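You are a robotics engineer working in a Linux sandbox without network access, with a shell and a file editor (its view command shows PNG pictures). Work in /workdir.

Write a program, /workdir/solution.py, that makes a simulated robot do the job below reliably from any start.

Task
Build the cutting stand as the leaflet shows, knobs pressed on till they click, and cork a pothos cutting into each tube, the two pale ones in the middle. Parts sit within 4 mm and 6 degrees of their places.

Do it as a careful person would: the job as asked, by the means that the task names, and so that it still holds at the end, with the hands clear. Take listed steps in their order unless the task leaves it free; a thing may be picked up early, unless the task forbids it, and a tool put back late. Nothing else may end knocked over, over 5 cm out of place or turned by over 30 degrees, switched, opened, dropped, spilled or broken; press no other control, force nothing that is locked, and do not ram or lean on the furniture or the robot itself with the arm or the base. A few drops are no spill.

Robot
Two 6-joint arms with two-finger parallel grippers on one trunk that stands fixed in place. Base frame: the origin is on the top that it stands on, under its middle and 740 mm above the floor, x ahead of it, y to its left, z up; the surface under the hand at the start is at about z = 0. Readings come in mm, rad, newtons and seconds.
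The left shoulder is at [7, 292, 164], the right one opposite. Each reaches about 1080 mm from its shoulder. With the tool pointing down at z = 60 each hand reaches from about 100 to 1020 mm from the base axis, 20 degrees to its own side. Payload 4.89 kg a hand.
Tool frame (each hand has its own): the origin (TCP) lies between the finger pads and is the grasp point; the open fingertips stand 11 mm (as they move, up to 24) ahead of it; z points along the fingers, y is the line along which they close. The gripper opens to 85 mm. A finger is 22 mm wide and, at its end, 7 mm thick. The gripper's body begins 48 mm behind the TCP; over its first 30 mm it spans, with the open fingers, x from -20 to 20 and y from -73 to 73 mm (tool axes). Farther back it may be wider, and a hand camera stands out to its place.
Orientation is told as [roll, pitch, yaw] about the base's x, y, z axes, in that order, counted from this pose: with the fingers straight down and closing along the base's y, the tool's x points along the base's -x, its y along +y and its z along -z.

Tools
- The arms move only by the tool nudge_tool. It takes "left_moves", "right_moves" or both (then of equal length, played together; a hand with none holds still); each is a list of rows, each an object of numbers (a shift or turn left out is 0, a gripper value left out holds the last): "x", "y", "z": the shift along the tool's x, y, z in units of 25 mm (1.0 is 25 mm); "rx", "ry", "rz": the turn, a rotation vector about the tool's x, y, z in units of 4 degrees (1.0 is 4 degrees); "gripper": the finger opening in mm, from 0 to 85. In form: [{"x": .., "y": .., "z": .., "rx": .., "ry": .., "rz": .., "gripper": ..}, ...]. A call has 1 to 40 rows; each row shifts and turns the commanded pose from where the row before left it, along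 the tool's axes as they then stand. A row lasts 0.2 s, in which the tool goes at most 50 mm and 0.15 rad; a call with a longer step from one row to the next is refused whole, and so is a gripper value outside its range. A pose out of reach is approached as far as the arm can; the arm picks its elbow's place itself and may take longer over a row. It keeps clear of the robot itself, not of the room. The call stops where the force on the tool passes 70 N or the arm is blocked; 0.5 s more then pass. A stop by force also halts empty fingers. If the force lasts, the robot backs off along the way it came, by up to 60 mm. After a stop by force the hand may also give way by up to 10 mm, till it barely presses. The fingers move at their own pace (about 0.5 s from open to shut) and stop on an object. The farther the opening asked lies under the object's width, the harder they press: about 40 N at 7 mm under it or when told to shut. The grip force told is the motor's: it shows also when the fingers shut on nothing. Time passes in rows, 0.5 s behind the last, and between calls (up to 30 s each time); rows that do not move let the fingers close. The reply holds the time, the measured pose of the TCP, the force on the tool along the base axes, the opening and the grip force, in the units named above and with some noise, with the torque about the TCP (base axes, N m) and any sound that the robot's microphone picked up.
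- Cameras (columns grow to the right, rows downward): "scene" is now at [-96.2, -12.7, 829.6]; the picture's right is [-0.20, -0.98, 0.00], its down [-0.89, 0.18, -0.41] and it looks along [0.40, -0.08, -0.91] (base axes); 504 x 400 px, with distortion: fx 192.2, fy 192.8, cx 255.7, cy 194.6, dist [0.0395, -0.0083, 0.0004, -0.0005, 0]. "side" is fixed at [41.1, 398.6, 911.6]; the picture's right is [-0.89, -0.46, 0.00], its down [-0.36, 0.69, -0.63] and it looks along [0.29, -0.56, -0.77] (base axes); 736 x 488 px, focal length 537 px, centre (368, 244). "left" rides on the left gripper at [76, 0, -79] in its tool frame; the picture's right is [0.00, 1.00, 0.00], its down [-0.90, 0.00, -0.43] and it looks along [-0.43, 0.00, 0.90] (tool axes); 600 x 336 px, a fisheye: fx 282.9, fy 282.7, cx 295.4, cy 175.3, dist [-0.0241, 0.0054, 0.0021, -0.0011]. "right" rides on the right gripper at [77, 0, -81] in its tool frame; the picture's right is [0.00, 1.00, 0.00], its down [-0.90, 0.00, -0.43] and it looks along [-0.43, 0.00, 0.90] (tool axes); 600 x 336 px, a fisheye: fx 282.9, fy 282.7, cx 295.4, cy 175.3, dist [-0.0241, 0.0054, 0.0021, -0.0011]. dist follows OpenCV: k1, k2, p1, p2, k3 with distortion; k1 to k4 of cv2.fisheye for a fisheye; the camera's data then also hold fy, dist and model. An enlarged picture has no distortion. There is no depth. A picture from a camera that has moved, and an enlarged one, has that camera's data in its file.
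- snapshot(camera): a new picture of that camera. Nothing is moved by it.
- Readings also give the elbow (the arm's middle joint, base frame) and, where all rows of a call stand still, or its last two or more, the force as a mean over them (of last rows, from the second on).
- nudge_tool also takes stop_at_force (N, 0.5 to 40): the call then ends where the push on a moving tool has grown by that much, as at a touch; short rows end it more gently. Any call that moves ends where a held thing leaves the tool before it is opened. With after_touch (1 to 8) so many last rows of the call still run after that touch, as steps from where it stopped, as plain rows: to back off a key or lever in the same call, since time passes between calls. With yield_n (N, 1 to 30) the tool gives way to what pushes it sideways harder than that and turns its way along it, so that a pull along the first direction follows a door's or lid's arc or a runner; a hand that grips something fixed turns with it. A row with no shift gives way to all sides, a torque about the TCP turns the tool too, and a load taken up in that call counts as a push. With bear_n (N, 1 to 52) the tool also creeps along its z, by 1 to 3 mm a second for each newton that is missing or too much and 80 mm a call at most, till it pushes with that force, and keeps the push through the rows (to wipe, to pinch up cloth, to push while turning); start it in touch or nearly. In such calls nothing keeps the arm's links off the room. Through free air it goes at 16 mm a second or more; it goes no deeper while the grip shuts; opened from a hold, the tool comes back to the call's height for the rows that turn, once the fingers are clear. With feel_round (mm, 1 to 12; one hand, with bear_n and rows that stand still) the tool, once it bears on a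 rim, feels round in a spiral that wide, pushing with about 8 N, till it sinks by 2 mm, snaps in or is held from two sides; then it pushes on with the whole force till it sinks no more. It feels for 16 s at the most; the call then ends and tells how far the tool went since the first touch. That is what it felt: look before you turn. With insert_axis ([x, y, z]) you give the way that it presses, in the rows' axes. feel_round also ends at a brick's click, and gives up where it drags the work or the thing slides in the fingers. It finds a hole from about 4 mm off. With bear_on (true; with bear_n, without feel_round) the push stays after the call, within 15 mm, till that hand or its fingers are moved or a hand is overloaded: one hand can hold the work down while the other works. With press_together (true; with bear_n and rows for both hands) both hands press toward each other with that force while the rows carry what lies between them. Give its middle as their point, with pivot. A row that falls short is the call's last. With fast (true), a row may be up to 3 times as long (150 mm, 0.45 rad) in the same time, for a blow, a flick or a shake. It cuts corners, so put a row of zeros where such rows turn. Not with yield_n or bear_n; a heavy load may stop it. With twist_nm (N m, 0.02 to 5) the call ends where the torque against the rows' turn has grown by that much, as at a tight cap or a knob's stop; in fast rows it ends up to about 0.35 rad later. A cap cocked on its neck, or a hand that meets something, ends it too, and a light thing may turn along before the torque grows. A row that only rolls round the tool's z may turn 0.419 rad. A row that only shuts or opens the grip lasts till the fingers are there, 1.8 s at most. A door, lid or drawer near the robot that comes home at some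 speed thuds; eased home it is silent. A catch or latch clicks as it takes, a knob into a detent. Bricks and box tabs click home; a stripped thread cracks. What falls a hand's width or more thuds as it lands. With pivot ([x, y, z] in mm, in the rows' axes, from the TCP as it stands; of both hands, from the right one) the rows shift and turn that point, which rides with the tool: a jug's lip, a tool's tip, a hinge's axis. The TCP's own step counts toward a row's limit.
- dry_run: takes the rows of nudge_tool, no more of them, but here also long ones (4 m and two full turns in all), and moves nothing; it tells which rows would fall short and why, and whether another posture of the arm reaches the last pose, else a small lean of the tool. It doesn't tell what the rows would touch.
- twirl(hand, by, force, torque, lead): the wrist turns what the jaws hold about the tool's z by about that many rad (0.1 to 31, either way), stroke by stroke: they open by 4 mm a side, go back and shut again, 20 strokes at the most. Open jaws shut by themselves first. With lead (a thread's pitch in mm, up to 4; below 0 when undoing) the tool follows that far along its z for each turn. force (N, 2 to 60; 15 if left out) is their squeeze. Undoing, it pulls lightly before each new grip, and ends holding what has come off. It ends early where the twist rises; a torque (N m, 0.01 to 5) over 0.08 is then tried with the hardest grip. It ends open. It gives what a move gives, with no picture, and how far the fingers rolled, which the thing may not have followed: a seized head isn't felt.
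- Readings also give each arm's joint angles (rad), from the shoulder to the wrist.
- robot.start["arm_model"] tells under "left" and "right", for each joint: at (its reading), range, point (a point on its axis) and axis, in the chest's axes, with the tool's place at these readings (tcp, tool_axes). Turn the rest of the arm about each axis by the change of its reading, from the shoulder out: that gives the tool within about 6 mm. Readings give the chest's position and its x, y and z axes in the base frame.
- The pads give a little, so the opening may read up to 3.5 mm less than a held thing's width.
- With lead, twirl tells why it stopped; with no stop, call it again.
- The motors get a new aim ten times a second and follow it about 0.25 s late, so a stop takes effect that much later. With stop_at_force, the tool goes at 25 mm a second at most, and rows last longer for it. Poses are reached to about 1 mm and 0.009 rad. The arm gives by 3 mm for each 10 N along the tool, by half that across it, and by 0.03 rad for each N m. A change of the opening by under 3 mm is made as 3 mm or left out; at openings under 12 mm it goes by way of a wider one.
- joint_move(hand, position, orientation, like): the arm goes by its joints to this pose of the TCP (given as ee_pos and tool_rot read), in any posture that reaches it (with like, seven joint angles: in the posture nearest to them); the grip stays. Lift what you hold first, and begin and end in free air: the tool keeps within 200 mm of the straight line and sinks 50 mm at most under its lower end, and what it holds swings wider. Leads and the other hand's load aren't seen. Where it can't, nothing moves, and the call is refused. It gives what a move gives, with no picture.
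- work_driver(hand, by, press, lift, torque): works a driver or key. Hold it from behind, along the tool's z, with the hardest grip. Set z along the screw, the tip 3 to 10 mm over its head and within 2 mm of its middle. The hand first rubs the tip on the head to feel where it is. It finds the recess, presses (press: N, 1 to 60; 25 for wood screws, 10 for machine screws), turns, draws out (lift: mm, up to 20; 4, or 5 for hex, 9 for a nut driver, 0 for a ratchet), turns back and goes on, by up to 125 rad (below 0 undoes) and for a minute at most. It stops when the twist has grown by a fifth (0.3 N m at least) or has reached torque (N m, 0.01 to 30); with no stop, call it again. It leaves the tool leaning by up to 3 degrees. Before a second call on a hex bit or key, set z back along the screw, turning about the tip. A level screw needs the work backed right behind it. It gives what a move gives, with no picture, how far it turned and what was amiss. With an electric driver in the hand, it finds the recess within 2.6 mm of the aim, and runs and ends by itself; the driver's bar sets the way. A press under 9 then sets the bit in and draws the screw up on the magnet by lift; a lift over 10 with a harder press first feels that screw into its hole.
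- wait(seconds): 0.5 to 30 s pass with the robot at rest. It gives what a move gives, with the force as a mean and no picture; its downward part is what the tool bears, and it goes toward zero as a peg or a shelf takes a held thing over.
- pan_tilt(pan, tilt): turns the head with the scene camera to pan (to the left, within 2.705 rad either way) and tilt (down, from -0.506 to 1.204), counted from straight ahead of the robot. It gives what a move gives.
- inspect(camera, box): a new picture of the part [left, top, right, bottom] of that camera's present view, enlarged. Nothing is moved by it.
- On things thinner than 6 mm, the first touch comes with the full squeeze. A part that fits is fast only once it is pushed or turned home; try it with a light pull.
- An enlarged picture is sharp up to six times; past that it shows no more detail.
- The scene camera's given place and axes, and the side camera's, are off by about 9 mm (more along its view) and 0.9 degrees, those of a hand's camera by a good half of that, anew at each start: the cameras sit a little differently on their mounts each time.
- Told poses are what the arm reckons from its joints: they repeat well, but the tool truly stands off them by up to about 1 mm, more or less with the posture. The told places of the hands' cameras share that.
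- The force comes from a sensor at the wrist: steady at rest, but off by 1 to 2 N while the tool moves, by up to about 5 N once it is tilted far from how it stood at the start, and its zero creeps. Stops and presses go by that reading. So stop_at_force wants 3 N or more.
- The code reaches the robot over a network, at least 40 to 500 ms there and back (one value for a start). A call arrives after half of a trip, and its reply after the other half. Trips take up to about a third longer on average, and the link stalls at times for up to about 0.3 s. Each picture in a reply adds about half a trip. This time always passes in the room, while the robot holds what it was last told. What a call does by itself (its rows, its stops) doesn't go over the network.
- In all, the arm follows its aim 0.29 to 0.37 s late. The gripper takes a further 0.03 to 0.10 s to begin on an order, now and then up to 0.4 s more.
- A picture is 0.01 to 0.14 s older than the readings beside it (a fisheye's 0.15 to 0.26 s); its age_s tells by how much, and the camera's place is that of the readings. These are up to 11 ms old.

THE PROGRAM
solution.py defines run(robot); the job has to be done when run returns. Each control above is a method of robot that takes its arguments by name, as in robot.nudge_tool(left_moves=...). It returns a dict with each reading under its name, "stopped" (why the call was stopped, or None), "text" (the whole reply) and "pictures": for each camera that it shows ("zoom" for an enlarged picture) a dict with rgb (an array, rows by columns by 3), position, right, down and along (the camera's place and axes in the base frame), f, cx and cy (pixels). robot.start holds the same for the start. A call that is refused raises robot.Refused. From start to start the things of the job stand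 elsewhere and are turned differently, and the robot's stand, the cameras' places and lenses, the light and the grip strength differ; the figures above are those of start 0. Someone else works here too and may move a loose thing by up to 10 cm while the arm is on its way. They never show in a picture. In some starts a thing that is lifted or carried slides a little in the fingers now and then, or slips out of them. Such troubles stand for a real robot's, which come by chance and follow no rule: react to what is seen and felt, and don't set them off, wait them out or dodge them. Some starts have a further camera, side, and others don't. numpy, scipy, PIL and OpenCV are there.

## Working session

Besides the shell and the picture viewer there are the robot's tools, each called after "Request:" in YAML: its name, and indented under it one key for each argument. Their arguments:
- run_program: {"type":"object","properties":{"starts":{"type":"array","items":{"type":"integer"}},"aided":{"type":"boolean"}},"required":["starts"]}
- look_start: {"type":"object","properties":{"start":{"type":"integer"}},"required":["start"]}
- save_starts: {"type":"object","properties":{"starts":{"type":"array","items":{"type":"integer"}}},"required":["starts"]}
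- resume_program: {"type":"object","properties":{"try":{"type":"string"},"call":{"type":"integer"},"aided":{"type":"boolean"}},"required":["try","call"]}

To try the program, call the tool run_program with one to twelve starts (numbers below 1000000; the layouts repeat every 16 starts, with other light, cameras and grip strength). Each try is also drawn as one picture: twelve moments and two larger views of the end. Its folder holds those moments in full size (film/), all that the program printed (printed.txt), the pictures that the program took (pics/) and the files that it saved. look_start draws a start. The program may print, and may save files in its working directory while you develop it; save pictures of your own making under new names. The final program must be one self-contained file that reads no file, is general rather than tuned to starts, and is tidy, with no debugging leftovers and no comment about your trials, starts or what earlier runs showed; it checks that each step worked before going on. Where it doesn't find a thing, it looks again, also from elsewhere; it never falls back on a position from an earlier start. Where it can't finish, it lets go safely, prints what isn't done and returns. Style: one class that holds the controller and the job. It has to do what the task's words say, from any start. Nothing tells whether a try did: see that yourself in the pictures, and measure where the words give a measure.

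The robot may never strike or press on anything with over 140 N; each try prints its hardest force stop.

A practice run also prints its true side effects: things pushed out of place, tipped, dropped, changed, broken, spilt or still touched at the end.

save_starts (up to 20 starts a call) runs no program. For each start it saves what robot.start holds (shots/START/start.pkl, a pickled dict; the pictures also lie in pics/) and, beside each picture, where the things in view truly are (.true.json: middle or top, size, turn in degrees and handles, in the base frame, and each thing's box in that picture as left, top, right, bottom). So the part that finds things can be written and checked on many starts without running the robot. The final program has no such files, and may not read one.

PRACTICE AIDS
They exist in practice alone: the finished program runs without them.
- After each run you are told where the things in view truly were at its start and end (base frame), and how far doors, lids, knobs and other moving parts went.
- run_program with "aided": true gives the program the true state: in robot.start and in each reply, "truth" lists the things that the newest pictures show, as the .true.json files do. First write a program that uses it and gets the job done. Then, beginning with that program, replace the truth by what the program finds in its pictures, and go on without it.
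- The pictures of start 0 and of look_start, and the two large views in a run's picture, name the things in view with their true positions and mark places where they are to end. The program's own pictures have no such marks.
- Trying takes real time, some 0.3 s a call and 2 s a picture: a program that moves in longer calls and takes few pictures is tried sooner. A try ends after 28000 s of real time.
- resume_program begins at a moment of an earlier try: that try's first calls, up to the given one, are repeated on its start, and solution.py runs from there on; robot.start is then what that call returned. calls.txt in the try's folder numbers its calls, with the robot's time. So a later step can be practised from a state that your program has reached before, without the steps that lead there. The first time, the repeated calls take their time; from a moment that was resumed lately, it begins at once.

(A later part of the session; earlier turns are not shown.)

```bash
cd /workdir; cat dev/p1_geom.py; cat dev/p3_parts.py
```

```text
"""Builds the cutting stand of the leaflet and corks a pothos cutting into each tube.

Lengths are in mm, angles in rad unless a name says degrees. A pose is a 4 x 4 matrix in the base frame.
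"""
import itertools
from types import SimpleNamespace

import cv2
import numpy as np
from scipy import ndimage
from scipy.spatial.transform import Rotation

X, Y, Z = np.eye(3)
HANDS = ("left", "right")
FINGERS_DOWN = np.diag([-1.0, 1.0, -1.0])


# ---------------------------------------------------------------- poses

def unit(v):
    return v / (np.linalg.norm(v, axis=-1, keepdims=True) + 1e-12)


def turn(axis, degrees):
    return Rotation.from_rotvec(unit(np.asarray(axis, float)) * np.radians(degrees)).as_matrix()


def pose(place=(0, 0, 0), axes=None):
    T = np.eye(4)
    T[:3, 3] = place
    if axes is not None:
        T[:3, :3] = axes
    return T


def flat_pose(x, y, z, degrees):
    return pose((x, y, z), turn(Z, degrees))


def yaw_of(T):
    return np.degrees(np.arctan2(T[1, 0], T[0, 0]))


def carry(T, points):
    """Points given in the frame T, told in T's parent frame."""
    return np.asarray(points, float) @ T[:3, :3].T + T[:3, 3]


def shifted(T, by):
    T = T.copy()
    T[..., :3, 3] += by
    return T


def axes_along(z, x_hint=X):
    """Right-handed axes with the given z, and x as near the hint as can be."""
    z = unit(np.asarray(z, float))
    y = np.cross(z, x_hint)
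    y = unit(y if np.linalg.norm(y) > 1e-3 else np.cross(z, np.roll(x_hint, 1) + 0.1))
    return np.column_stack([np.cross(y, z), y, z])


def angle_between(a, b):
    return np.degrees(np.arccos(np.clip(np.sum(unit(a) * unit(b), axis=-1), -1, 1)))


def apart(A, B):
    """Distance (mm) and turn (degrees) between two poses."""
    return (np.linalg.norm(A[:3, 3] - B[:3, 3]),
            np.degrees(Rotation.from_matrix(A[:3, :3].T @ B[:3, :3]).magnitude()))


def between(A, B, shares):
    """Poses at these shares of the straight way from A to B."""
    shares = np.asarray(shares, float)[:, None]
    spin = Rotation.from_matrix(A[:3, :3].T @ B[:3, :3]).as_rotvec()
    T = np.tile(np.eye(4), (len(shares), 1, 1))
    T[:, :3, :3] = A[:3, :3] @ Rotation.from_rotvec(shares * spin).as_matrix()
    T[:, :3, 3] = A[:3, 3] + shares * (B[:3, 3] - A[:3, 3])
    return T


# ---------------------------------------------------------------- the arm and what it may hit

def other(hand):
    return HANDS[hand == "left"]


def nearer_hand(place):
    return "left" if place[1] > 0 else "right"


def make_arm(hand, start):
    model = start["arm_model"][hand]
    point, axis = np.array(model["point"]), np.array(model["axis"])
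    across = axis[1]
    upper = point[3] - point[0] - across * ((point[3] - point[0]) @ across)
    wrist = abs((point[6] - point[5]) @ axis[5])
    return SimpleNamespace(
        sign=1 if hand == "right" else -1, base=point[0] + start["chest position"],
        limits=np.array(model["range"])[[0, 1, 3, 4, 5, 6]], upper=np.linalg.norm(upper),
        fore=np.linalg.norm(point[4] - point[3]), side=abs((point[5] - point[0]) @ across), wrist=wrist,
        tool=abs((model["tcp"] - point[5]) @ axis[6]))


def joints_for(arm, T):
    """Joint angles for tool poses (n, 4, 4), elbow up, and which of them are well within the arm's range."""
    x, z = T[:, :3, 0], T[:, :3, 2]
    wrist = T[:, :3, 3] - arm.tool * z - arm.base
    out2 = wrist[:, 0] ** 2 + wrist[:, 1] ** 2 - arm.side ** 2
    out = np.sqrt(np.maximum(out2, 1))
    swing = np.arctan2(wrist[:, 1], wrist[:, 0]) - np.arctan2(arm.sign * arm.side, out)
    swing = (swing + np.pi) % (2 * np.pi) - np.pi
    ahead = np.column_stack([np.cos(swing), np.sin(swing), 0 * swing])
    across = np.cross(Z, ahead)
    bend = np.arccos(np.clip(arm.sign * np.sum(across * z, 1), -1, 1))
    pitch = np.arctan2(-np.sum(z * ahead, 1), -z[:, 2])
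    link = ahead * np.cos(pitch)[:, None] - Z * np.sin(pitch)[:, None]
    r, h = out - arm.wrist * np.cos(pitch), wrist[:, 2] + arm.wrist * np.sin(pitch)
    cosine = (r * r + h * h - arm.upper ** 2 - arm.fore ** 2) / (2 * arm.upper * arm.fore)
    elbow = np.arccos(np.clip(cosine, -1, 1))
    lift = np.arctan2(r, h) - np.arctan2(arm.fore * np.sin(elbow), arm.upper + arm.fore * np.cos(elbow))
    low = arm.limits[3, 0] - 0.15
    nod = (lift + elbow - pitch - low) % (2 * np.pi) + low
    roll = arm.sign * np.arctan2(-np.sum(x * np.cross(z, link), 1), -np.sum(x * link, 1))
    Q = np.column_stack([arm.sign * swing, lift, elbow, nod, bend, roll])
    inside = np.all((Q > arm.limits[:, 0] + 0.08) & (Q < arm.limits[:, 1] - 0.08), axis=1)
    return Q, inside & (out2 > 70 ** 2) & (elbow > 0.3) & (np.sin(bend) > 0.35)


def arm_at(arm, Q):
    """Tool poses and the places of the arm's joints for joint angles (n, 6)."""
    swing, lift, elbow, nod, bend, roll = (Q[:, [k]] for k in range(6))
    ahead = np.hstack([np.cos(swing), arm.sign * np.sin(swing), 0 * swing])
    side = arm.sign * np.cross(Z, ahead)
    knee = arm.base + arm.upper * (ahead * np.sin(lift) + Z * np.cos(lift))
    fore = knee + arm.fore * (ahead * np.sin(lift + elbow) + Z * np.cos(lift + elbow))
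    pitch = lift + elbow - nod
    link = ahead * np.cos(pitch) - Z * np.sin(pitch)
    z = side * np.cos(bend) - (ahead * np.sin(pitch) + Z * np.cos(pitch)) * np.sin(bend)
    x = -link * np.cos(roll) - arm.sign * np.cross(z, link) * np.sin(roll)
    wrist = fore + arm.side * side + arm.wrist * link
    T = np.tile(np.eye(4), (len(Q), 1, 1))
    T[:, :3] = np.stack([x, np.cross(z, x), z, wrist + arm.tool * z], axis=2)
    return T, SimpleNamespace(side=side, knee=knee, fore=fore, link=link, wrist=wrist, z=z)


def arm_rods(arm, joints):
    """The arm up to the gripper as (from, to, radius, number of balls)."""
    j, base = joints, arm.base + 0 * joints.side
    return [(base + 70 * j.side, base + 150 * j.side, 62, 3),
            (base + 138 * j.side, j.knee + 138 * j.side, 50, 9),
            (j.knee + 150 * j.side, j.knee + 10 * j.side, 62, 4),
            (j.knee + 7 * j.side, j.fore + 7 * j.side, 43, 10),
            (j.fore - 15 * j.side, j.fore + arm.side * j.side, 44, 5),
            (j.wrist - (arm.wrist + 18) * j.link, j.wrist, 43, 4),
            (j.wrist - 18 * j.z, j.wrist + 75 * j.z, 42, 4)]


def arm_balls(rods):
    """The rods of arm_rods as the centres (n, m, 3) and radii of balls."""
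    balls = [(a + k * (b - a), radius) for a, b, radius, count in rods for k in np.linspace(0, 1, count)]
    return np.stack([centre for centre, _ in balls], 1), np.array([radius for _, radius in balls], float)


def fingertip(opening):
    """How far the fingertips stand ahead of the TCP at this opening."""
    return 24.3 - 57.15 + np.sqrt(57.15 ** 2 - (opening / 2 - 6.2) ** 2)


def pad_balls(opening):
    """The finger ends as balls (x, y, z, radius) in the tool frame."""
    tip, half, balls = fingertip(opening), opening / 2, []
    for s in (-1, 1):
        balls += [(x, s * (half + y), tip - 1.2, 1.2) for x in (-9.8, 9.8) for y in (1.2, 5.8)]
        balls += [(x, s * (half + 3.5), tip - 3.5, 3.5) for x in (-7.5, -2.5, 2.5, 7.5)]
        balls += [(x, s * (half + 7), tip - z, 7) for x in (-4.5, 4.5) for z in (12, 21, 30)]
    return np.array(balls)


def hand_balls(opening):
    """The gripper behind the finger ends, with its camera, as balls in the tool frame."""
    tip, half = fingertip(opening), opening / 2
    balls = [(0, 0, -118, 40), (0, 0, -145, 40), (-44, 0, -94, 20), (-44, 0, -114, 20), (80, 0, -100, 23),
             (52, 0, -117, 13), (0, 0, -67, 22)]
    for s in (-1, 1):
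        knuckle = np.array([0, s * (half + 24), tip - 49])
        outer = np.array([0, s * (59 + 0.11 * opening), -72 - 0.18 * opening])
        balls += [(*(knuckle + k * (outer - knuckle)), 9) for k in (0, 0.33, 0.67, 1)]
        balls += [(x, s * (half + 8), tip - 42, 9) for x in (-7, 7)]
        balls += [(x, s * (half / 2 + 11), tip / 2 - 55, 9) for x in (-11, 11)]
        balls += [(0, s * 20, -70, 23), (0, s * 26, -90, 23)]
    return np.array(balls, float) + (0, 0, 0, 1.5)


def placed_balls(T, balls):
    return balls[:, :3] @ T[:, :3, :3].transpose(0, 2, 1) + T[:, None, :3, 3]


def block(T, half, rounding=0.0):
    """An obstacle: a box about the pose T, grown by a radius."""
    return T, np.asarray(half, float), rounding


def rod(a, b, radius):
    a, b = np.asarray(a, float), np.asarray(b, float)
    return block(pose((a + b) / 2, axes_along(b - a + 1e-6)), (0, 0, np.linalg.norm(b - a) / 2), radius)


def ball_blocks(T, balls, spare):
    return [block(T @ pose(ball[:3]), 0 * X, ball[3] + spare) for ball in balls]


def gap(centres, radii, blocks):
    """The least distance between each set of balls (n, m, 3) and the blocks."""
    least = np.full(len(centres), 1e3)
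    if not centres.size:
        return least
    middle = centres.mean(1)
    spread = (np.linalg.norm(centres - middle[:, None], axis=2) + radii).max(1)
    for T, half, rounding in blocks:
        rough = np.linalg.norm(np.maximum(np.abs((middle - T[:3, 3]) @ T[:3, :3]) - half, 0), axis=1)
        near = np.flatnonzero(rough - spread - rounding < 60)
        if len(near):
            q = np.abs((centres[near] - T[:3, 3]) @ T[:3, :3]) - half
            d = np.linalg.norm(np.maximum(q, 0), axis=2) + np.minimum(q.max(2), 0) - rounding - radii
            least[near] = np.minimum(least[near], d.min(1))
    return least


def hits(origin, rays, blocks):
    """How many ray lengths from the origin each ray first meets a block."""
    nearest = np.full(rays.shape[:-1], 5000, np.float32)
    for T, half, rounding in blocks:
        start, way = (origin - T[:3, 3]) @ T[:3, :3], rays @ T[:3, :3] + 1e-9
        a, b = (-half - 0.85 * rounding - start) / way, (half + 0.85 * rounding - start) / way
        enter, leave = np.minimum(a, b).max(-1), np.maximum(a, b).min(-1)
        np.minimum(nearest, np.where((enter < leave) & (enter > 0), enter, 5000), out=nearest, casting="unsafe")
    return nearest


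def rod_gap(centres, radii, a, b, radius):
    """The least distance between each set of balls and its own rod from a to b."""
    along = (b - a)[:, None]
    share = np.clip(np.sum((centres - a[:, None]) * along, 2) / np.sum(along * along, 2), 0, 1)
    return (np.linalg.norm(centres - a[:, None] - share[..., None] * along, axis=2) - radii - radius).min(1)


def trunk_blocks(arms):
    """The head's mast and the feet of the arms."""
    blocks = [rod((0, 0, 0), (0, 0, 30), 50), block(pose((-18, 0, 78)), (92, 28, 22), 4),
              rod((0, 0, 90), (-155, 0, 760), 26), rod((-130, 0, 830), (-130, 0, 880), 80)]
    for arm in arms:
        blocks += [rod(arm.base * (1, 1, 0), arm.base + 10 * Z, 62), rod(arm.base * (1, 1, 0) - 30 * Z, arm.base * (1, 1, 0), 78)]
    return blocks


def wall_blocks(back, right):
    return [block(pose((back + 497, 0, 0)), (500, 3000, 3000)), block(pose((0, right - 497, 0)), (3000, 500, 3000))]


# ---------------------------------------------------------------- the parts

def stencil(solids, z, bores=()):
    """Points (x, y, z, weight) that count for the solids' plan, and against a band round it and the bores in it."""
    low = np.vstack(solids).min(0)[:2] - 12
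    size = np.ceil(np.vstack(solids).max(0)[:2] + 12 - low).astype(int)
    plan = np.zeros(size[::-1], np.uint8)
    for solid in solids:
        cv2.fillConvexPoly(plan, cv2.convexHull(np.round(solid[:, :2] - low).astype(np.int32)), 1)
    for x, diameter in bores:
        cv2.circle(plan, tuple(np.round((x, 0) - low).astype(int)), int(diameter / 2), 0, -1)
    inside = np.exp(-ndimage.distance_transform_edt(plan) / 15) * plan
    outside = (ndimage.distance_transform_edt(1 - plan) < 10) * (1 - plan)
    weight = (inside / inside.sum() - outside / outside.sum())
    rows, columns = np.nonzero(weight)
    return np.column_stack([columns + low[0], rows + low[1], z + 0 * rows, weight[rows, columns]])


def board(colour, length, width, heights, bores, slots=()):
    """A level board with holes in a row. Its x runs along it; z = 0 is the top that it stands on."""
    solids, top = [brick((-length / 2, length / 2), (-width / 2, width / 2), heights)], heights[1]
    edges = [oblong(0, 0, length, width, top)] + [bore(x, 0, diameter, top) for x, diameter in bores]
    edges += [oblong(x, 0, 12.4, 26.4, top, hole=True) for x in slots]
    return SimpleNamespace(tint=colour, solids=solids, edges=np.vstack(edges),
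                           rests=[SimpleNamespace(pose=np.eye(4), period=180, probe=stencil(solids, top, bores))])


def loose(colour, solids, rests):
    """A small part, with the ways it can lie: (turn, height of its origin, degrees after which it looks the same)."""
    ways = []
    for axes, height, period in rests:
        T = pose(height * Z, axes)
        lying = [carry(T, solid) for solid in solids]
        ways.append(SimpleNamespace(pose=T, period=period, probe=stencil(lying, 0.7 * np.vstack(lying)[:, 2].max())))
    return SimpleNamespace(tint=colour, solids=solids, rests=ways)


def boxes(shape, T):
    """The shape's solids as obstacles."""
    blocks = []
    for solid in shape.solids:
        half = np.ptp(solid, axis=0) / 2
        rounding = 0.7 * half.min() * (len(solid) > 8)
        blocks.append(block(T @ pose(solid.min(0) + half), half - rounding, rounding))
    return blocks


SOCKETS = (-99.0, -33.0, 33.0, 99.0)
POSTS = (-155.0, 155.0)
RACK_HOLES = (-84.0, -28.0, 28.0, 84.0)
HOLDER_HOLES = (-108.0, -36.0, 36.0, 108.0)

PLINTH = board("walnut", 360, 90, (0, 28), [(x, 26.3) for x in SOCKETS], POSTS)
RAIL = board("walnut", 350, 46, (0, 15), [(x, 26.8) for x in SOCKETS] + [(x, 11.1) for x in POSTS])
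RACK = loose("pine", [brick((-115, 115), (-35, 35), (0, 42))], [(np.eye(3), 0, 180)])
HOLDER = loose("pine", [brick((-150, 150), (-25, 25), (92, 102)), brick((-150, 150), (-35, 35), (0, 8)),
                        brick((-150, -138), (-25, 25), (8, 92)), brick((138, 150), (-25, 25), (8, 92))],
               [(np.eye(3), 0, 180)])

# An upright's origin is the middle of the shoulder round its tenon; z runs to the pin.
UPRIGHT = loose("beech", [brick((-9, 9), (-18, 18), (0, 85)), brick((-5.8, 5.8), (-12.8, 12.8), (-16, 0)),
                          lathe((85, 5), (107, 5), (111, 3.5))],
                [(turn(Y, 90), 9, 360), (turn(X, 90), 18, 360)])
# A knob's origin is the mouth of its bore.
KNOB = loose("brass", [lathe((0, 10.1), (16, 11.2), (24, 10))], [(np.eye(3), 0, 1), (turn(Y, 90), 12, 180)])
TUBE = SimpleNamespace(solids=[lathe((0, 12.5), (145, 12.5))])
# A cutting's origin is the underside of its cork's head; z runs to the leaves.
CORK = SimpleNamespace(tint="cork", solids=[lathe((0, 13.5), (15.5, 13.5)), lathe((0, 9.2), (-7.5, 9.2), (-13.5, 7.5))])

# The leaflet leans back on its stand. Its origin is the middle of the sheet's foot; x runs level to the back.
LEAFLET_SLOPE = np.array([np.sin(np.radians(30)), 0, np.cos(np.radians(30))])
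LEAFLET = SimpleNamespace(tint="paper", rests=[SimpleNamespace(pose=np.eye(4), period=360, probe=np.array(
    [(x, y, 0, np.sign(x) / 280) for x in (-8, -4, 4, 8) for y in range(-207, 210, 6)]
    + [(*(z / LEAFLET_SLOPE[2] * LEAFLET_SLOPE + x * X + s * (210 - y) * Y), np.sign(y) / 60)
       for z in (20, 50, 80) for x in range(-6, 7, 3) for s in (-1, 1) for y in (-8, 5)]))])


def leaflet_blocks(T):
    sheet = pose(153 * LEAFLET_SLOPE - 3 * X, axes_along(LEAFLET_SLOPE))
    return [block(T @ sheet, (1, 210, 153), 4), block(T @ pose((170, 0, 132)), (20, 60, 132)), block(T @ pose(95 * X), (95, 210, 4))]


def other_kit_blocks(T):
    """A second leaflet, and the parts of its kit, which lie before it and to its left."""
    return leaflet_blocks(T) + [block(T @ pose((-175, 150, 0)), (160, 330, 22)), block(T @ pose((-150, 300, 0)), (150, 200, 130))]


def grasp_set(width, rolls, tilt, point, past, cost, far_camera=0.0, spares=(11, 4.5)):
    """Ways to take a part across this width, each from all the rolls about the part's z.

    The tool leans by tilt from the part's -z and its fingertips end so far past the point. Having the camera on
    the part's upper side costs far_camera, and opening the fingers by little costs something too.
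    """
    toward, ways = turn(Y, -tilt) @ -Z, []
    for side, spare in itertools.product((1, -1), spares):
        G = pose(point + (past - fingertip(width)) * toward, np.column_stack([np.cross(side * Y, toward), side * Y, toward]))
        ways.append(SimpleNamespace(poses=np.stack([flat_pose(0, 0, 0, roll) @ G for roll in rolls]), width=width,
                                    opening=width + 2 * spare, cost=cost + far_camera * (side < 0) + 0.3 * (spare < 8)))
    return ways


def round_grasps(width, top):
    """Ways to take the last 18 mm of a round part."""
    options = ((0, 13, 0), (20, 9.5, 0.2), (40, 7.5, 0.5), (60, 7, 0.8), (75, 8, 0.9), (90, 9.5, 1))
    return [way for tilt, past, cost in options for way in grasp_set(width, ALL_ROUND, tilt, (top - 5) * Z, past, cost, 0.2)]


def filling(solids):
    """Balls that fill the solids."""
    balls = []
    for solid in solids:
        low, high = solid.min(0), solid.max(0)
        radius = (high - low).min() / 2
        rows = [np.linspace(a + radius, b - radius, int(np.ceil((b - a) / radius / 2 - 0.01))) for a, b in zip(low, high)]
        balls += [(*centre, radius) for centre in itertools.product(*rows)]
    return np.array(balls)


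def cutting_blocks(T):
    rods = ((6, 9.5, 13.5), (-6, -4, 9.2), (-86, -13, 2.5), (16, 40, 5), (58, 72, 23))
    return [rod(carry(T, a * Z), carry(T, b * Z), radius) for a, b, radius in rods]


def kind(shape, count=1, grasps=(), rolls=(0, 180), entry=0, closing=(), balls=None, rests=None):
    """A sort of thing: how many there are, how it is taken, and by which turns about its z it looks the same.

    entry is how deep it goes into its seat; the fingers close on it in steps, so far under its width.
    """
    return SimpleNamespace(shape=shape, count=count, grasps=grasps, entry=entry, closing=closing,
                           rolls=np.stack([flat_pose(0, 0, 0, roll) for roll in rolls]),
                           rests=rests or [rest.pose for rest in shape.rests],
                           balls=filling(shape.solids) if balls is None else np.array(balls, float))


ALL_ROUND = range(0, 360, 15)
UPRIGHT_GRASPS = [
    way for tilt, cost in ((50, 0.2), (60, 0), (72, 0), (90, 0.1)) for height, extra in ((52, 0), (66, 0.1))
    for width, rolls, half in ((36, (0, 180), 9), (18, (90, 270), 14))
    for way in grasp_set(width, rolls, tilt, height * Z, half - 2.5 - 11 * np.cos(np.radians(tilt)), cost + extra, 0.6)]
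RAIL_GRASPS = [
    way for tilt in (0, 15, 30) for x in (0, -16, 16, -66, 66)
    for way in grasp_set(46, (0, 180), tilt, (x, 0, 2.5 + 11 * np.sin(np.radians(tilt))), 0, tilt / 60 + abs(x) / 80)]
CUTTING_GRASPS = [
    way for tilt, cost in ((52, 0.4), (62, 0.1), (72, 0), (80, 0.1), (90, 0.2), (110, 0.6), (135, 0.9))
    for height, extra in ((8, 0), (14, 0.3)) for past, shallow in ((10.5, 0), (7.5, 0.1), (4.5, 0.5))
    for way in grasp_set(27, ALL_ROUND, tilt, height * Z, past, cost + extra + shallow, 0.5)]
CUTTING_BALLS = [(0, 0, 7.5, 13.5), (0, 0, -6, 9), (0, 0, 26, 6), (0, 0, 48, 16), (0, 0, 68, 23),
                 *((0, 0, z, 2.5) for z in range(-86, -15, 7))]

KINDS = {
    "plinth": kind(PLINTH), "holder": kind(HOLDER), "rack": kind(RACK),
    "upright": kind(UPRIGHT, 2, UPRIGHT_GRASPS, entry=16, closing=[8]),
    "rail": kind(RAIL, 1, RAIL_GRASPS, entry=26, closing=[8]),
    "knob": kind(KNOB, 2, round_grasps(24, 24), ALL_ROUND, entry=11, closing=[8]),
    "tube": kind(TUBE, 4, round_grasps(25, 145), ALL_ROUND, entry=118, closing=[5], rests=[pose(12.5 * Z, turn(Y, 90))]),
    # A cork is soft: the fingers stop at the first step at which they feel it.
    "cutting": kind(CORK, 4, CUTTING_GRASPS, ALL_ROUND, entry=88, closing=[-6, -3, 0, 3], balls=CUTTING_BALLS,
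                    rests=[pose(17 * Z, turn(Y, 83))]),
}

# The leaflet's steps: the sort of part, its seat on the plinth and, of a cutting, its shade.
STEPS = ([("upright", pose((x, 0, 28)), None) for x in POSTS] + [("rail", pose(113 * Z), None)]
         + [("knob", pose((x, 0, 128)), None) for x in POSTS] + [("tube", pose((x, 0, 10)), None) for x in SOCKETS]
         + [("cutting", pose((x, 0, 155)), shade) for x, shade in zip(SOCKETS, ("dark", "pale", "pale", "dark"))])
```

```bash
cd /workdir; cat dev/p4_find.py; cat dev/p9_dev.py; cat dev/script_full.py; cat dev/lg.sh; cat dev/off.py
```

```text
# ---------------------------------------------------------------- finding things

TABLE = ((-110, 760), (-640, 520))
CELL = 3.0


def ground(area, z=0.0):
    """The points of a level grid over the area, as rows along x by columns along y."""
    x, y = np.meshgrid(np.arange(*area[0], CELL), np.arange(*area[1], CELL), indexing="ij")
    return np.stack([x, y, z + 0 * x], axis=2)


CELLS = ground(TABLE, 18)[::7, ::7].reshape(-1, 3)


def around(place, radius):
    return (place[0] - radius, place[0] + radius), (place[1] - radius, place[1] + radius)


def unseen_share(views):
    """For each of the top's cells, how likely these views would have missed a thing there."""
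    return 0.4 ** sum((sighted(view, CELLS)[1] for view in views), np.zeros(len(CELLS)))


def matches(shape, views, area=TABLE, turns=None, height=0.0, count=1, rests=None):
    """The poses in which the shape best explains its colour in the views, as (score, pose), best first."""
    found = []
    for rest in rests or shape.rests:
        probe = rest.probe
        extent = np.linalg.norm(probe[:, :2], axis=1).max()
        margin = int(extent / CELL) + 1
        wider = [(low - margin * CELL, high + margin * CELL) for low, high in area]
        maps = {z: tint_at(views, shape.tint, ground(wider, z + height))[0].astype(np.float32) for z in set(probe[:, 2])}
        step = min(np.degrees(5 / extent), 10)
        best, best_turn = -np.ones(next(iter(maps.values())).shape), 0
        for degrees in np.arange(*(turns or (0, rest.period)), step):
            cells = np.round(probe[:, :2] @ turn(Z, degrees)[:2, :2].T / CELL).astype(int) + margin
            score = 0
            for z, colour in maps.items():
                level = probe[:, 2] == z
                kernel = np.bincount(cells[level] @ (2 * margin + 1, 1), probe[level, 3], (2 * margin + 1) ** 2)
                score = score + cv2.filter2D(colour, -1, kernel.reshape(2 * margin + 1, -1), borderType=cv2.BORDER_CONSTANT)
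            best, best_turn = np.maximum(best, score), np.where(score > best, degrees, best_turn)
        best, best_turn = best[margin:-margin, margin:-margin], best_turn[margin:-margin, margin:-margin]
        peaks = np.argwhere(best == ndimage.maximum_filter(best, 9))
        for i, j in sorted(peaks, key=lambda at: -best[tuple(at)])[:4 * count]:
            T = flat_pose(area[0][0] + CELL * i, area[1][0] + CELL * j, height, best_turn[i, j]) @ rest.pose
            found.append((float(best[i, j]), T))
    return distinct(shape, found)[:count]


def middle_of(shape, T):
    return carry(T, shape.solids[0].mean(0)) if hasattr(shape, "solids") else T[:3, 3]


def locate(shape, views, count=1, **search):
    """The best fitting poses of the shape, as (share of its edges that agree, pose), best first."""
    fits = []
    for score, T in matches(shape, views, count=count + 3, **search):
        if score > 0.12:
            T, share = fit(shape, T, views, ON_TOP, (14, 8, 4, 2.5), firmness=1.0)
            fits.append((share, T))
    return distinct(shape, fits)[:count]


def distinct(shape, found):
    kept = []
    for score, T in sorted(found, key=lambda match: -match[0]):
        if all(np.linalg.norm(middle_of(shape, T) - middle_of(shape, better)) > 22 for _, better in kept):
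            kept.append((score, T))
    return kept


def directions(count):
    """Unit vectors spread evenly over the sphere."""
    z = 1 - (2 * np.arange(count) + 1) / count
    a = np.arange(count) * np.pi * (3 - np.sqrt(5))
    return np.column_stack([np.sqrt(1 - z * z) * np.cos(a), np.sqrt(1 - z * z) * np.sin(a), z])


def cutting_matches(views, area, top=125):
    """Poses where a cork has a thin green stem on one side and leaves on the other, as (score, pose), best first."""
    wider = [(low - 90, high + 90) for low, high in area]
    levels, corner = np.arange(0, top + 90, CELL), np.array([wider[0][0], wider[1][0], 0])

    def volume(name):
        layers = [tint_at(views, name, ground(wider, z)) for z in levels]
        return np.stack([value ** 2 * count / (count + 0.5) * (count > 1) for value, count in layers], 2).astype(np.float32)

    def read(values, points):
        cells = np.clip(np.round((points - corner) / CELL).astype(int), 0, np.array(values.shape) - 1)
        return values[cells[..., 0], cells[..., 1], cells[..., 2]]

    green, cork = volume("stem"), ndimage.uniform_filter(volume("cork"), 5)
    leafy, thick = ndimage.maximum_filter(ndimage.uniform_filter(green, 3), 7), ndimage.uniform_filter(green, 5)
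    thin = ndimage.maximum_filter(np.minimum(green, 2 * (green - thick)), 2)
    likely = (cork > 0.3) & (ndimage.maximum_filter(green, 21) > 0.3)
    likely[1::2] = likely[:, 1::2] = likely[:, :, 1::2] = likely[:, :, :2] = likely[:, :, levels > top] = False
    ways, found = directions(1500), []
    for middle in corner + CELL * np.argwhere(likely):
        way = ways[middle[2] - 90 * ways[:, 2] > -6]
        stem = read(thin, middle - way[:, None] * np.arange(24, 86, 6)[:, None]).mean(1)
        leaves = read(leafy, middle + way[:, None] * np.arange(30, 76, 15)[:, None]).mean(1)
        score = np.maximum(stem, 0) * (0.3 + leaves) * read(cork, middle[None])
        found.append((float(score.max()), pose(middle - 3 * way[score.argmax()], axes_along(way[score.argmax()]))))
    return distinct(CORK, [match for match in found if match[0] > 0.02])


def leafiness(T, views):
    """How surely there is green where the cutting's leaves should be."""
    rings = np.stack([lathe((z, 0), (z, 7), (z, 14), (z, 21), sides=12) for z in (48, 62)])
    value, count = tint_at(views, "green", carry(T, rings))
    return float(np.mean((value * (count > 0)).max(1))) if count.any() else 0.5


def cutting_freedom(T):
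    return np.column_stack([FREE[:, :3], np.vstack([np.zeros((3, 2)), T[:3, :2]])])


def fit_cutting(T, views, reaches=(8, 5, 3, 2), freedom=None, firmness=0.0):
    """The pose that lays the cork's outline and the stem on the views, and how well all agrees, from 0 to 1."""
    anchor = T
    for reach in reaches:
        T, _ = fit(CORK, T, views, cutting_freedom(T) if freedom is None else freedom, [reach],
                   lambda T, reach: [stem_marks(T, view, reach) for view in views], firmness, anchor)
    stem = [stem_marks(T, view, 1) for view in views]
    error, weight = np.concatenate([mark_errors(m, T)[0] for m in stem]), np.concatenate([m.weight for m in stem])
    along = (np.sum(weight * (np.abs(error) < 6)) + 1) / (len(weight) + 3)
    inside = tint_at(views, "cork", carry(T, lathe((-6, 5), (4, 9), (12, 9), sides=6)))[0].mean()
    edges = max(fit(CORK, T, views, FIXED, [2])[1], 0)
    return T, float(np.sqrt(along * inside * (0.4 + 0.6 * edges) * min(1, 0.1 + 1.2 * leafiness(T, views))))


def same_cutting(A, B):
    """Whether two poses lean on the same cork or the same stem."""
    off = A[:3, 3] - B[:3, 3] + 6 * (A[:3, 2] - B[:3, 2])
    stem = carry(np.linalg.inv(B) @ A, np.outer((-30, -55, -80), Z))
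    astray = np.linalg.norm(stem - np.outer(np.clip(stem[:, 2], -95, 60), Z), axis=1)
    return np.linalg.norm(off * (1, 1, 0.6)) < (19 if angle_between(A[:3, 2], B[:3, 2]) > 35 else 24) or np.median(astray) < 9


def find_cuttings(views, area, guesses=(), known=()):
    """The cuttings in the area, apart from those at the known poses, as (how well it agrees, pose), best first."""
    kept = [(1, T) for T in known]
    fits = [fit_cutting(T, views)[::-1] for T in [*guesses, *(T for _, T in cutting_matches(views, area)[:32])]]
    for score, T in sorted(fits, key=lambda match: -match[0]):
        if score > 0.4 and not any(same_cutting(T, better) for _, better in kept):
            kept.append((score, T))
    return kept[len(known):]


def shade_of(T, views):
    """Whether the cutting is dark or pale, by the hue of its stem and its leaves."""
    local = np.vstack([np.outer(np.arange(-80, -20, 0.5), Z), lathe((45, 4), (55, 10), (55, 20), (70, 10), sides=12)])
    hues = [[-18.0]]
    for view in views:
        uv, seen = sighted(view, carry(T, local))
        green = seen & (sample(tint(view, "green"), uv) > 0.8)
        hues.append(sample(view.maps["hue"], uv)[green])
    return "dark" if np.mean(np.concatenate(hues) < -16) > 0.5 else "pale"


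def find_walls(views):
    """The blocks of the walls behind and to the right of the top, from their brown skirting."""
    brown, count = tint_at(views, "skirting", ground(((100, 900), (-850, -300))))

    def first(seen, brown, start, sign, otherwise):
        share = np.sum(brown * seen, 1) / np.maximum(np.sum(seen, 1), 12)
        return start + sign * CELL * np.argmax(share > 0.4) if np.any(share > 0.4) else otherwise

    back = first(count[160:, 110:] > 0, brown[160:, 110:], 580, 1, 680)
    right = first(count[:150, ::-1].T[60:] > 0, brown[:150, ::-1].T[60:], -481, -1, -550)
    return wall_blocks(back, right)


# ---------------------------------------------------------------- DEV ONLY
import pickle, sys, time, os, json, traceback
LOG = None
def log(*a):
    LOG.write(' '.join(map(str, a)) + '\n'); LOG.flush()
def fmt(T):
    if T is None: return 'None'
    return '(%.1f %.1f %.1f|z %.2f %.2f %.2f|yaw %.1f)' % (*T[:3, 3], *T[:3, 2], yaw_of(T))
class Rec:
    def __init__(s, robot, n0):
        s.r, s.n, s.start, s.Refused, s.out = robot, n0, robot.start, robot.Refused, open('replies.pkl', 'wb')
    def __getattr__(s, name):
        def call(**k):
            rep = getattr(s.r, name)(**k); s.n += 1
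            pickle.dump((s.n, name, k, rep), s.out); s.out.flush()
            if name == 'nudge_tool':
                h = 'left' if 'left_moves' in k else 'right'
                o = {a: b for a, b in k.items() if 'moves' not in a}
                if o or rep['stopped'] or 'sound' in rep['text'] or 'click' in rep['text'] or 'gripper' in k[h + '_moves'][0] and len(k[h + '_moves']) == 1:
                    extra = [l for l in rep['text'].split('\n') if not l.startswith(('left_', 'right_', 'time_s', 'chest', 'head pan')) and 'joints allow' not in l]
                    log(f'   #{s.n}', h[0], len(k[h + '_moves']), o, rep[h + '_ee_pos'], 'F', rep[h + '_wrist_force'], 'w', rep[h + '_grip_width'], rep[h + '_finger_force'], ' / '.join(extra).replace("the force on the tool changed by as much as was asked; the commanded pose now lies on the row's line, as far along as the tool got", 'FORCE')[:330])
            return rep
        return call
def save_views(views, tag):
    pickle.dump([SimpleNamespace(**{**v.__dict__, 'rgb': v.rgb.astype('f2'), 'maps': {}}) for v in views], open(f'views_{tag}.pkl', 'wb'))
def load_views(path):
    V = pickle.load(open(path, 'rb'))
    for v in V: v.rgb = v.rgb.astype('f4')
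    return V
def listing(job):
    for t in job.things:
        if t.sort != 'tube': log('  *', t.name, t.shade or '', fmt(t.T), t.on.name if t.on else '')
def checkpoint(job, tag):
    for t in job.things: t.first_view = None
    pickle.dump((job.robot.n, {k: (next(v) if k == 'numbers' else v) for k, v in job.__dict__.items() if k != 'robot'}), open(f'ck_{tag}.pkl', 'wb'))
    log('CHECKPOINT', tag, 'call', job.robot.n, 't', job.state['time_s'])
def restore(path, robot):
    n, d = pickle.load(open(path, 'rb'))
    job = CuttingStand.__new__(CuttingStand); job.__dict__.update(d); job.robot = robot(n)
    job.numbers = itertools.count(job.numbers)
    for t in job.things: t.kind = KINDS[t.sort]
    return job
def run(robot):
    global LOG
    LOG = open('log.txt', 'w'); t0 = time.time()
    env = dict(globals()); env['robot'] = robot
    try:
        exec(compile(open('/workdir/dev/script.py').read(), 'script', 'exec'), env)
    except Exception:
        log(traceback.format_exc()); print(traceback.format_exc()[-900:])
    log('real', round(time.time() - t0))
job=CuttingStand(Rec(robot,0))
job.take_stock(); listing(job); checkpoint(job,'stock')
job.clear_parts(); checkpoint(job,'clear')
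for k,(sort,seat,shade) in enumerate(STEPS):
    log('STEP',k,sort,shade)
    ok=job.install(sort,seat,shade)
    log('DONE' if ok else 'FAILED',k,sort)
    if not ok:
        print('failed',k,sort)
        if sort!='cutting': break
    checkpoint(job,f's{k}')
for h in HANDS: job.park(h)
#!/bin/bash
# short log of a run: lg.sh NNN [from-pattern]
f=$(ls /workdir/runs/$1*/log.txt)
if [ -n "$2" ]; then sed -n "/$2/,\$p" $f; else cat $f; fi | grep -v -e HOLD -e CHECKPOINT -e '^DONE' | grep -v -E '^   #[0-9]+ . [0-9]+ \{[^}]*\} \[[^]]*\] F \[[^]]*\] w [0-9.]+ [0-9.]+ *$' | sed -e 's/stopped in row/row/; s/the commanded pose is now the measured one//' | cut -c1-${W:-210}
# offline preamble: loads the built program
import sys; sys.path.insert(0,'/workdir/dev')
exec(compile(open('/workdir/solution.py').read(),'/workdir/solution.py','exec'))
from mont import mont
from data import *
LOG=sys.stdout
def show(view,gamma=0.7): return (255*(np.clip(view.rgb[...,::-1],0,255)/255.)**gamma*(0.6+0.4*view.seen[...,None])).astype('u1').copy()
def dots(im,uv,col,sc=1):
    for u in np.round((uv+0.5)*sc-0.5).astype(int):
        if 0<=u[0]<im.shape[1] and 0<=u[1]<im.shape[0]: im[u[1],u[0]]=col
def replies(run):
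    out=[]; f=open(glob.glob(f'/workdir/runs/{run}*/replies.pkl')[0],'rb')
    try:
        while 1: out.append(pickle.load(f))
    except EOFError: return out
def ck(run,tag): return restore(glob.glob(f'/workdir/runs/{run}*/ck_{tag}.pkl')[0],lambda n:SimpleNamespace(n=n))
def reshoot(job,R,n,without=()):
    i=[k for k,e in enumerate(R) if e[0]==n][0]; _,name,k,rep=R[i]
    j=max(q for q in range(i) if R[q][1]=='nudge_tool'); job.state=R[j][3]; job.aim={h:job.tool(h) for h in HANDS}
    job.robot=SimpleNamespace(inspect=lambda **kw:rep,n=n); return job.shoot(k['camera'],without)
def shots(R,a,b): return [n for n,name,k,r in R if name=='inspect' and a<=n<=b]
def tr(R,n,word): return [(t['centre'],t['yaw'],t['tilt']) for e in R if e[0]==n for t in e[3].get('truth',[]) if word in t['name']]
def draw(im,v,shape,T,col=(0,255,0)):
    dots(im,project(v,outline(shape,T,v,3)[0])[0],col); return im
```

```bash
cd /workdir; cat dev/p2_vision.py
```

```text
# ---------------------------------------------------------------- pictures

ZOOM = [130, 0, 460, 330]

# Colours after white balance: the range of the hue in degrees, and that of the saturation.
TINTS = {"walnut": (52, 115, 0.11, 0.8), "beech": (41, 57, 0.33, 0.78), "pine": (31, 52, 0.2, 0.66),
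         "cork": (33, 56, 0.25, 0.75), "brass": (8, 31, 0.45, 2), "green": (-50, 3, 0.2, 3),
         "skirting": (30, 62, 0.76, 3)}


def told_camera(picture):
    axes = np.column_stack([picture["right"], picture["down"], picture["along"]])
    return pose(picture["position"], Rotation.from_matrix(axes).as_matrix())


def colour_cast(rgb):
    """The colour of the grey top, which fills most of a picture from above."""
    logs = np.log(cv2.blur(rgb.astype(np.float32), (5, 5))[::4, ::4].reshape(-1, 3) + 1)
    logs = logs[logs[:, 1] > np.median(logs[:, 1]) - 0.5]
    logs -= logs[:, [1]]
    middle = np.median(logs, 0)
    for width in (0.1, 0.05, 0.04):
        off = np.linalg.norm(logs - middle, axis=1)
        middle = logs[off <= max(width, off.min())].mean(0)
    return np.exp(middle)


def make_view(picture, eye, hidden=()):
    """A picture with its camera; hidden lists sets of balls (x, y, z, radius) whose outlines are masked out."""
    if eye.cast is None:
        eye.cast = colour_cast(picture["rgb"])
    rgb = cv2.GaussianBlur((picture["rgb"] / eye.cast).astype(np.float32), (0, 0), 0.8)
    view = SimpleNamespace(rgb=rgb, told=told_camera(picture), eye=eye, f=picture["f"], maps={},
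                           centre=np.array([picture["cx"], picture["cy"]]) - 0.5, seen=np.ones(rgb.shape[:2], np.uint8))
    veil(view, [])
    for balls in hidden:
        uv, depth = project(view, balls[:, :3])
        for middle, z, radius in zip(uv, depth, balls[:, 3]):
            if z > 1.5 * radius and np.abs(middle).max() < 5000:
                cv2.circle(view.seen, tuple(middle.astype(int)), int(radius * view.f / z) + 1, 0, -1)
    return view


def camera(view):
    return view.told @ view.eye.fix


def project(view, points):
    C = camera(view)
    local = (np.asarray(points, float) - C[:3, 3]) @ C[:3, :3]
    depth = local[..., 2]
    return local[..., :2] * (view.f / np.maximum(depth, 1))[..., None] + view.centre, depth


def sample(image, uv):
    """The image's values at these pixels; zero outside."""
    flat = uv.reshape(-1, 2).astype(np.float32)
    count = len(flat)
    flat = np.pad(np.clip(flat, -9, 9999), ((0, 1024 - count % 1024), (0, 0))).reshape(-1, 1024, 2)
    values = cv2.remap(image, flat, None, cv2.INTER_LINEAR)
    return values.reshape(-1, *image.shape[2:])[:count].reshape(uv.shape[:-1] + image.shape[2:])


def veil(view, blocks):
    """Notes how far the view reaches at each pixel before one of these blocks hides what lies behind."""
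    rows, columns = np.mgrid[:view.seen.shape[0]:3, :view.seen.shape[1]:3]
    C = camera(view)
    rays = np.dstack([(np.dstack([columns, rows]) - view.centre) / view.f, 1 + 0 * rows]) @ C[:3, :3].T
    view.depth = cv2.erode(hits(C[:3, 3], rays, blocks), np.ones((2, 2), np.uint8))


def sighted(view, points):
    """The pixels of these points, and which of them the view shows."""
    uv, depth = project(view, points)
    return uv, (sample(view.seen, uv) > 0) & (depth > 20) & (depth < sample(view.depth, uv / 3) + 4)


def ramp(value, low, high):
    return np.clip((value - low) / (high - low), 0, 1)


def tint(view, name):
    """How well each pixel has this colour, from 0 to 1."""
    if "hue" not in view.maps:
        r, g, b = np.moveaxis(cv2.GaussianBlur(view.rgb, (0, 0), 0.6), 2, 0)
        light = (r + g + b) / 3
        view.maps["hue"] = np.degrees(np.arctan2(r - g, g - b))
        view.maps["saturation"] = np.hypot(r - g, g - b) / (light + 3)
        grey = np.median(light[(view.maps["saturation"] < 0.08) & (view.seen > 0)].tolist() + [100])
        view.maps["paper"] = (ramp(light / grey, 0.95, 1.5) * ramp(-view.maps["saturation"], -0.2, -0.1)).astype(np.float32)
    if name == "stem" and name not in view.maps:
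        view.maps[name] = cv2.dilate(tint(view, "green"), np.ones((3, 3), np.uint8))
    if name not in view.maps:
        low, high, least, most = TINTS[name]
        hue, saturation = view.maps["hue"], view.maps["saturation"]
        view.maps[name] = (ramp(hue, low - 3, low + 3) * ramp(-hue, -high - 3, -high + 3)
                           * ramp(saturation / least, 0.7, 1.3) * ramp(-saturation / most, -1.1, -0.9)).astype(np.float32)
    return view.maps[name]


def tint_at(views, name, points):
    """The mean of a colour's map at these points over the views that see them, and the number of those views."""
    total = count = 0
    for view in views:
        uv, seen = sighted(view, points)
        total, count = total + seen * sample(tint(view, name), uv), count + seen.astype(np.float32)
    return total / np.maximum(count, 1), count


# ---------------------------------------------------------------- shapes and their edges

def brick(x, y, z):
    """The corners of a box, from its ranges along the three axes."""
    return np.array(list(itertools.product(x, y, z)), float)


def lathe(*profile, sides=32):
    """The corners of a convex turned body about z, from (z, radius) pairs."""
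    a = np.arange(sides) * 2 * np.pi / sides
    return np.vstack([np.column_stack([r * np.cos(a), r * np.sin(a), z + 0 * a]) for z, r in profile])


def oblong(x, y, length, width, z, hole=False):
    """Points round a level rectangle, each with the direction that leads off the material."""
    marks = []
    for s in (-1, 1):
        marks += [(x + k, y + s * width / 2, z, 0, s, 0) for k in np.linspace(2 - length / 2, length / 2 - 2, int(length / 4) + 4)]
        marks += [(x + s * length / 2, y + k, z, s, 0, 0) for k in np.linspace(2 - width / 2, width / 2 - 2, int(width / 4) + 4)]
    return np.array(marks, float) * (1, 1, 1, *[-1 if hole else 1] * 3)


def bore(x, y, diameter, z):
    """Points round a level round hole, each with the direction that leads off the material."""
    a = np.arange(24) * np.pi / 12
    out = np.column_stack([np.cos(a), np.sin(a), 0 * a])
    return np.hstack([(x, y, z) + out * diameter / 2, -out])


def outline(shape, T, view, spacing=4.0):
    """Points of the shape's outline as this view sees it, and the picture's direction out of the shape at each."""
    hulls, found = [], []
    for solid in shape.solids:
        corners = carry(T, solid)
        uv, depth = project(view, corners)
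        if depth.min() < 20:
            return np.zeros((0, 3)), np.zeros((0, 2))
        order = cv2.convexHull(uv.astype(np.float32), returnPoints=False)[:, 0]
        sides = np.roll(uv[order], -1, 0) - uv[order]
        hulls.append((corners[order], uv[order], np.linalg.norm(sides, axis=1), unit(sides[:, ::-1] * (1, -1))))
    for k, (corners, uv, lengths, normals) in enumerate(hulls):
        ends = np.r_[0, np.cumsum(lengths)]
        marks = np.arange(spacing / 2, ends[-1], spacing)
        side = np.searchsorted(ends, marks) - 1
        share = ((marks - ends[side]) / lengths[side])[:, None]
        points = corners[side] + share * (np.roll(corners, -1, 0) - corners)[side]
        at, keep = project(view, points)[0] + 2 * normals[side], np.ones(len(marks), bool)
        for _, uv2, _, normals2 in hulls[:k] + hulls[k + 1:]:
            keep &= np.einsum("ijk,jk->ij", at[:, None] - uv2, normals2).max(1) > 0.5
        found.append((points[keep], normals[side][keep]))
    return np.vstack([p for p, _ in found]), np.vstack([n for _, n in found])


def face_edges(shape, T, view):
    """Points of the edges of the shape's top face, and the picture's direction off the face at each."""
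    points = carry(T, shape.edges[:, :3])
    along = np.cross(shape.edges[:, 3:], Z) @ T[:3, :3].T
    uv = project(view, points)[0]
    normals = unit(project(view, points + along)[0] - uv)[:, ::-1] * (1, -1)
    out = project(view, points + shape.edges[:, 3:] @ T[:3, :3].T)[0] - uv
    return points, normals * np.sign(np.sum(normals * out, 1))[:, None]


def edge_marks(shape, T, view, reach):
    """Searches the picture across each of the shape's edges, this many mm either way.

    Gives the points, their directions in the picture, where the edge was found and how distinct it is.
    """
    points, normals = face_edges(shape, T, view) if hasattr(shape, "edges") else outline(shape, T, view)
    uv, depth = project(view, points)
    span = int(np.clip(reach * view.f / max(np.median(depth), 20), 2, 40)) if len(points) else 2
    steps = np.arange(-span - 4, span + 5)
    lines = uv[:, None] + steps[:, None] * normals[:, None]
    keep = sample(view.seen, lines[:, ::2]).all(1) & sighted(view, points)[1]
    points, normals, uv, lines = points[keep], normals[keep], uv[keep], lines[keep]
    colours, own = sample(view.rgb, lines), sample(tint(view, shape.tint), lines)
    if hasattr(shape, "edges"):
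        change = colours[:, 5:-3] - colours[:, 3:-5]
        grey = change.mean(2, keepdims=True)
        slope = np.sqrt(grey[..., 0] ** 2 + 6 * np.sum((change - grey) ** 2, 2))
        light = colours.mean(2) + 12
        inner = ramp(light[:, :-8] / np.median(light[:, :3], axis=1, keepdims=True), 0.55, 0.85)
        merit = ramp(slope / light[:, :-8], 0.03, 0.3) * inner * (own[:, :-8] + own[:, 1:-7]) / 2
    else:
        chroma = colours - colours.mean(2, keepdims=True)
        chroma /= colours.mean(2, keepdims=True) + 12
        slope = np.linalg.norm(chroma[:, 5:-3] - chroma[:, 3:-5], axis=2)
        step = (own[:, :-8] + own[:, 1:-7] + own[:, 2:-6] - own[:, 6:-2] - own[:, 7:-1] - own[:, 8:]) / 3
        merit = np.maximum(step, 0)
    merit = merit * (0.75 + 0.25 * slope / (slope.max(1, keepdims=True, initial=0) + 1e-6))
    best = np.argmax(merit * np.exp(-0.3 * (steps[4:-4] / span) ** 2), axis=1)
    rows = np.arange(len(best))
    near = np.clip(best[:, None] + np.arange(-2, 3), 0, 2 * span)
    weights = slope[rows[:, None], near] ** 3 + 1e-12
    offset = np.sum(weights * near, 1) / weights.sum(1) - span
    return SimpleNamespace(view=view, local=carry(np.linalg.inv(T), points), normals=normals,
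                           found=uv + offset[:, None] * normals, weight=ramp(merit[rows, best], 0.15, 0.6))


def stem_marks(T, view, reach):
    """Searches the picture across a cutting's stem for its green middle line; gives what edge_marks gives."""
    local = np.outer(np.linspace(-19, -82, 22), Z)
    (uv, seen), depth = sighted(view, carry(T, local)), project(view, carry(T, local[10]))[1]
    normal, scale = unit(uv[-1] - uv[0])[::-1] * (1, -1), view.f / max(depth, 20)
    span, side = int(np.clip((reach + 2) * scale, 3, 60)), int(np.clip(5 * scale, 4, 30))
    steps = np.arange(-span - side, span + side + 1)
    lines = uv[:, None] + steps[:, None] * normal
    keep = seen & sample(view.seen, lines[:, side:-side:2]).all(1) & (np.linalg.norm(uv[-1] - uv[0]) > 15 * scale)
    green = ndimage.gaussian_filter1d(sample(tint(view, "green"), lines[keep]), max(scale, 0.7), axis=1)
    ridge = green[:, side:-side] - np.maximum(green[:, :-2 * side], green[:, 2 * side:])
    best = np.argmax(ridge * np.exp(-0.3 * (steps[side:-side] / span) ** 2), axis=1)
    rows, near = np.arange(len(best))[:, None], best[:, None] + np.arange(2 * side + 1)
    weights = green[rows, near] ** 2 + 1e-9
    offset = np.sum(weights * steps[near], 1) / weights.sum(1)
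    return SimpleNamespace(view=view, local=local[keep], normals=np.tile(normal, (len(best), 1)),
                           found=uv[keep] + offset[:, None] * normal, weight=ramp(ridge[rows[:, 0], best], 0.1, 0.4))


def mark_errors(marks, T):
    """Each mark's error in pixels, and its change with a twist of the shape and with one of the camera."""
    C, points = camera(marks.view), carry(T, marks.local)
    local = (points - C[:3, 3]) @ C[:3, :3]
    error = np.sum((marks.found - project(marks.view, points)[0]) * marks.normals, 1)
    slant = np.sum(marks.normals * local[:, :2], 1) / local[:, 2]
    change = np.column_stack([marks.normals, -slant]) * (marks.view.f / local[:, [2]])
    world = change @ C[:3, :3].T
    return (error, np.hstack([world, np.cross(points - T[:3, 3], world)]), -np.hstack([change, np.cross(local, change)]))


def twisted(T, twist):
    return pose(T[:3, 3] + twist[:3], Rotation.from_rotvec(twist[3:]).as_matrix() @ T[:3, :3])


def trust(error, weight):
    """Weights that leave out stray edges."""
    width = max(1.0, 1.8 * np.median(np.abs(error[weight > 0.3]))) if np.any(weight > 0.3) else 1.0
    return weight / (1 + (error / width) ** 2) ** 2


ON_TOP = np.eye(6)[:, [0, 1, 5]]
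FREE = np.eye(6)
FIXED = FREE[:, :0]


def twist_between(A, B):
    return np.r_[B[:3, 3] - A[:3, 3], Rotation.from_matrix(B[:3, :3] @ A[:3, :3].T).as_rotvec()]


def fit(shape, T, views, freedom, reaches=(8, 4, 2), extra=None, firmness=0.0, anchor=None):
    """Moves the pose, along the twists in the columns of freedom, till the shape's edges lie on the pictures'.

    A spring of this firmness draws it to the anchor, or to where it began.
    Gives the pose and the share of the edges in sight that agree with it; -1 if hardly any is in sight.
    """
    anchor = T if anchor is None else anchor
    spring, damping = (freedom.T * np.repeat(weights, 3) for weights in ((firmness, 50 ** 2 * firmness), (0.05, 30)))
    for reach in reaches:
        marks = [edge_marks(shape, T, view, reach) for view in views]
        marks += extra(T, reach) if extra else []
        weight = np.concatenate([m.weight for m in marks] + [np.zeros(0)])
        if np.sum(weight) < 6:
            return T, 0.0 if len(weight) > 12 else -1.0
        for _ in range(4):
            error, change, _ = map(np.concatenate, zip(*(mark_errors(m, T) for m in marks)))
            change = change @ freedom
            weighted = change.T * trust(error, weight)
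            pull = weighted @ error - spring @ twist_between(anchor, T)
            T = twisted(T, freedom @ np.linalg.solve(weighted @ change + (spring + damping) @ freedom, pull))
    pixel = np.concatenate([project(m.view, carry(T, m.local))[1] / m.view.f for m in marks])
    return T, float(np.mean((weight > 0.3) & (np.abs(error) < 1.2 + 0.5 / pixel)))


def calibrate(eye, views, things, reaches=(10, 6, 4, 2.5, 2)):
    """Finds how the camera truly sits on its mount, from flat (shape, pose) things seen in several of its views.

    Gives the things' poses.
    """
    poses, size = [T for _, T in things], 6 + 3 * len(things)
    belief = np.diag([1 / 4 ** 2] * 2 + [1 / 9 ** 2] + [1 / 0.008 ** 2] * 3 + [1e-3] * (size - 6)) * 10
    for reach in reaches:
        marks = [(k, edge_marks(shape, poses[k], view, reach)) for k, (shape, _) in enumerate(things) for view in views]
        weight = np.concatenate([m.weight for _, m in marks])
        for _ in range(4):
            errors, changes = [], []
            for k, m in marks:
                error, of_thing, of_camera = mark_errors(m, poses[k])
                change = np.zeros((len(error), size))
                change[:, :6], change[:, 6 + 3 * k:9 + 3 * k] = of_camera, of_thing @ ON_TOP
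                errors.append(error)
                changes.append(change)
            error, change = np.concatenate(errors), np.vstack(changes)
            weighted = change.T * trust(error, weight)
            now = np.r_[eye.fix[:3, 3], Rotation.from_matrix(eye.fix[:3, :3]).as_rotvec(), np.zeros(size - 6)]
            step = np.linalg.solve(weighted @ change + belief, weighted @ error - belief @ now)
            eye.fix = eye.fix @ twisted(np.eye(4), step[:6])
            poses = [twisted(T, ON_TOP @ step[6 + 3 * k:9 + 3 * k]) for k, T in enumerate(poses)]
    return poses
```

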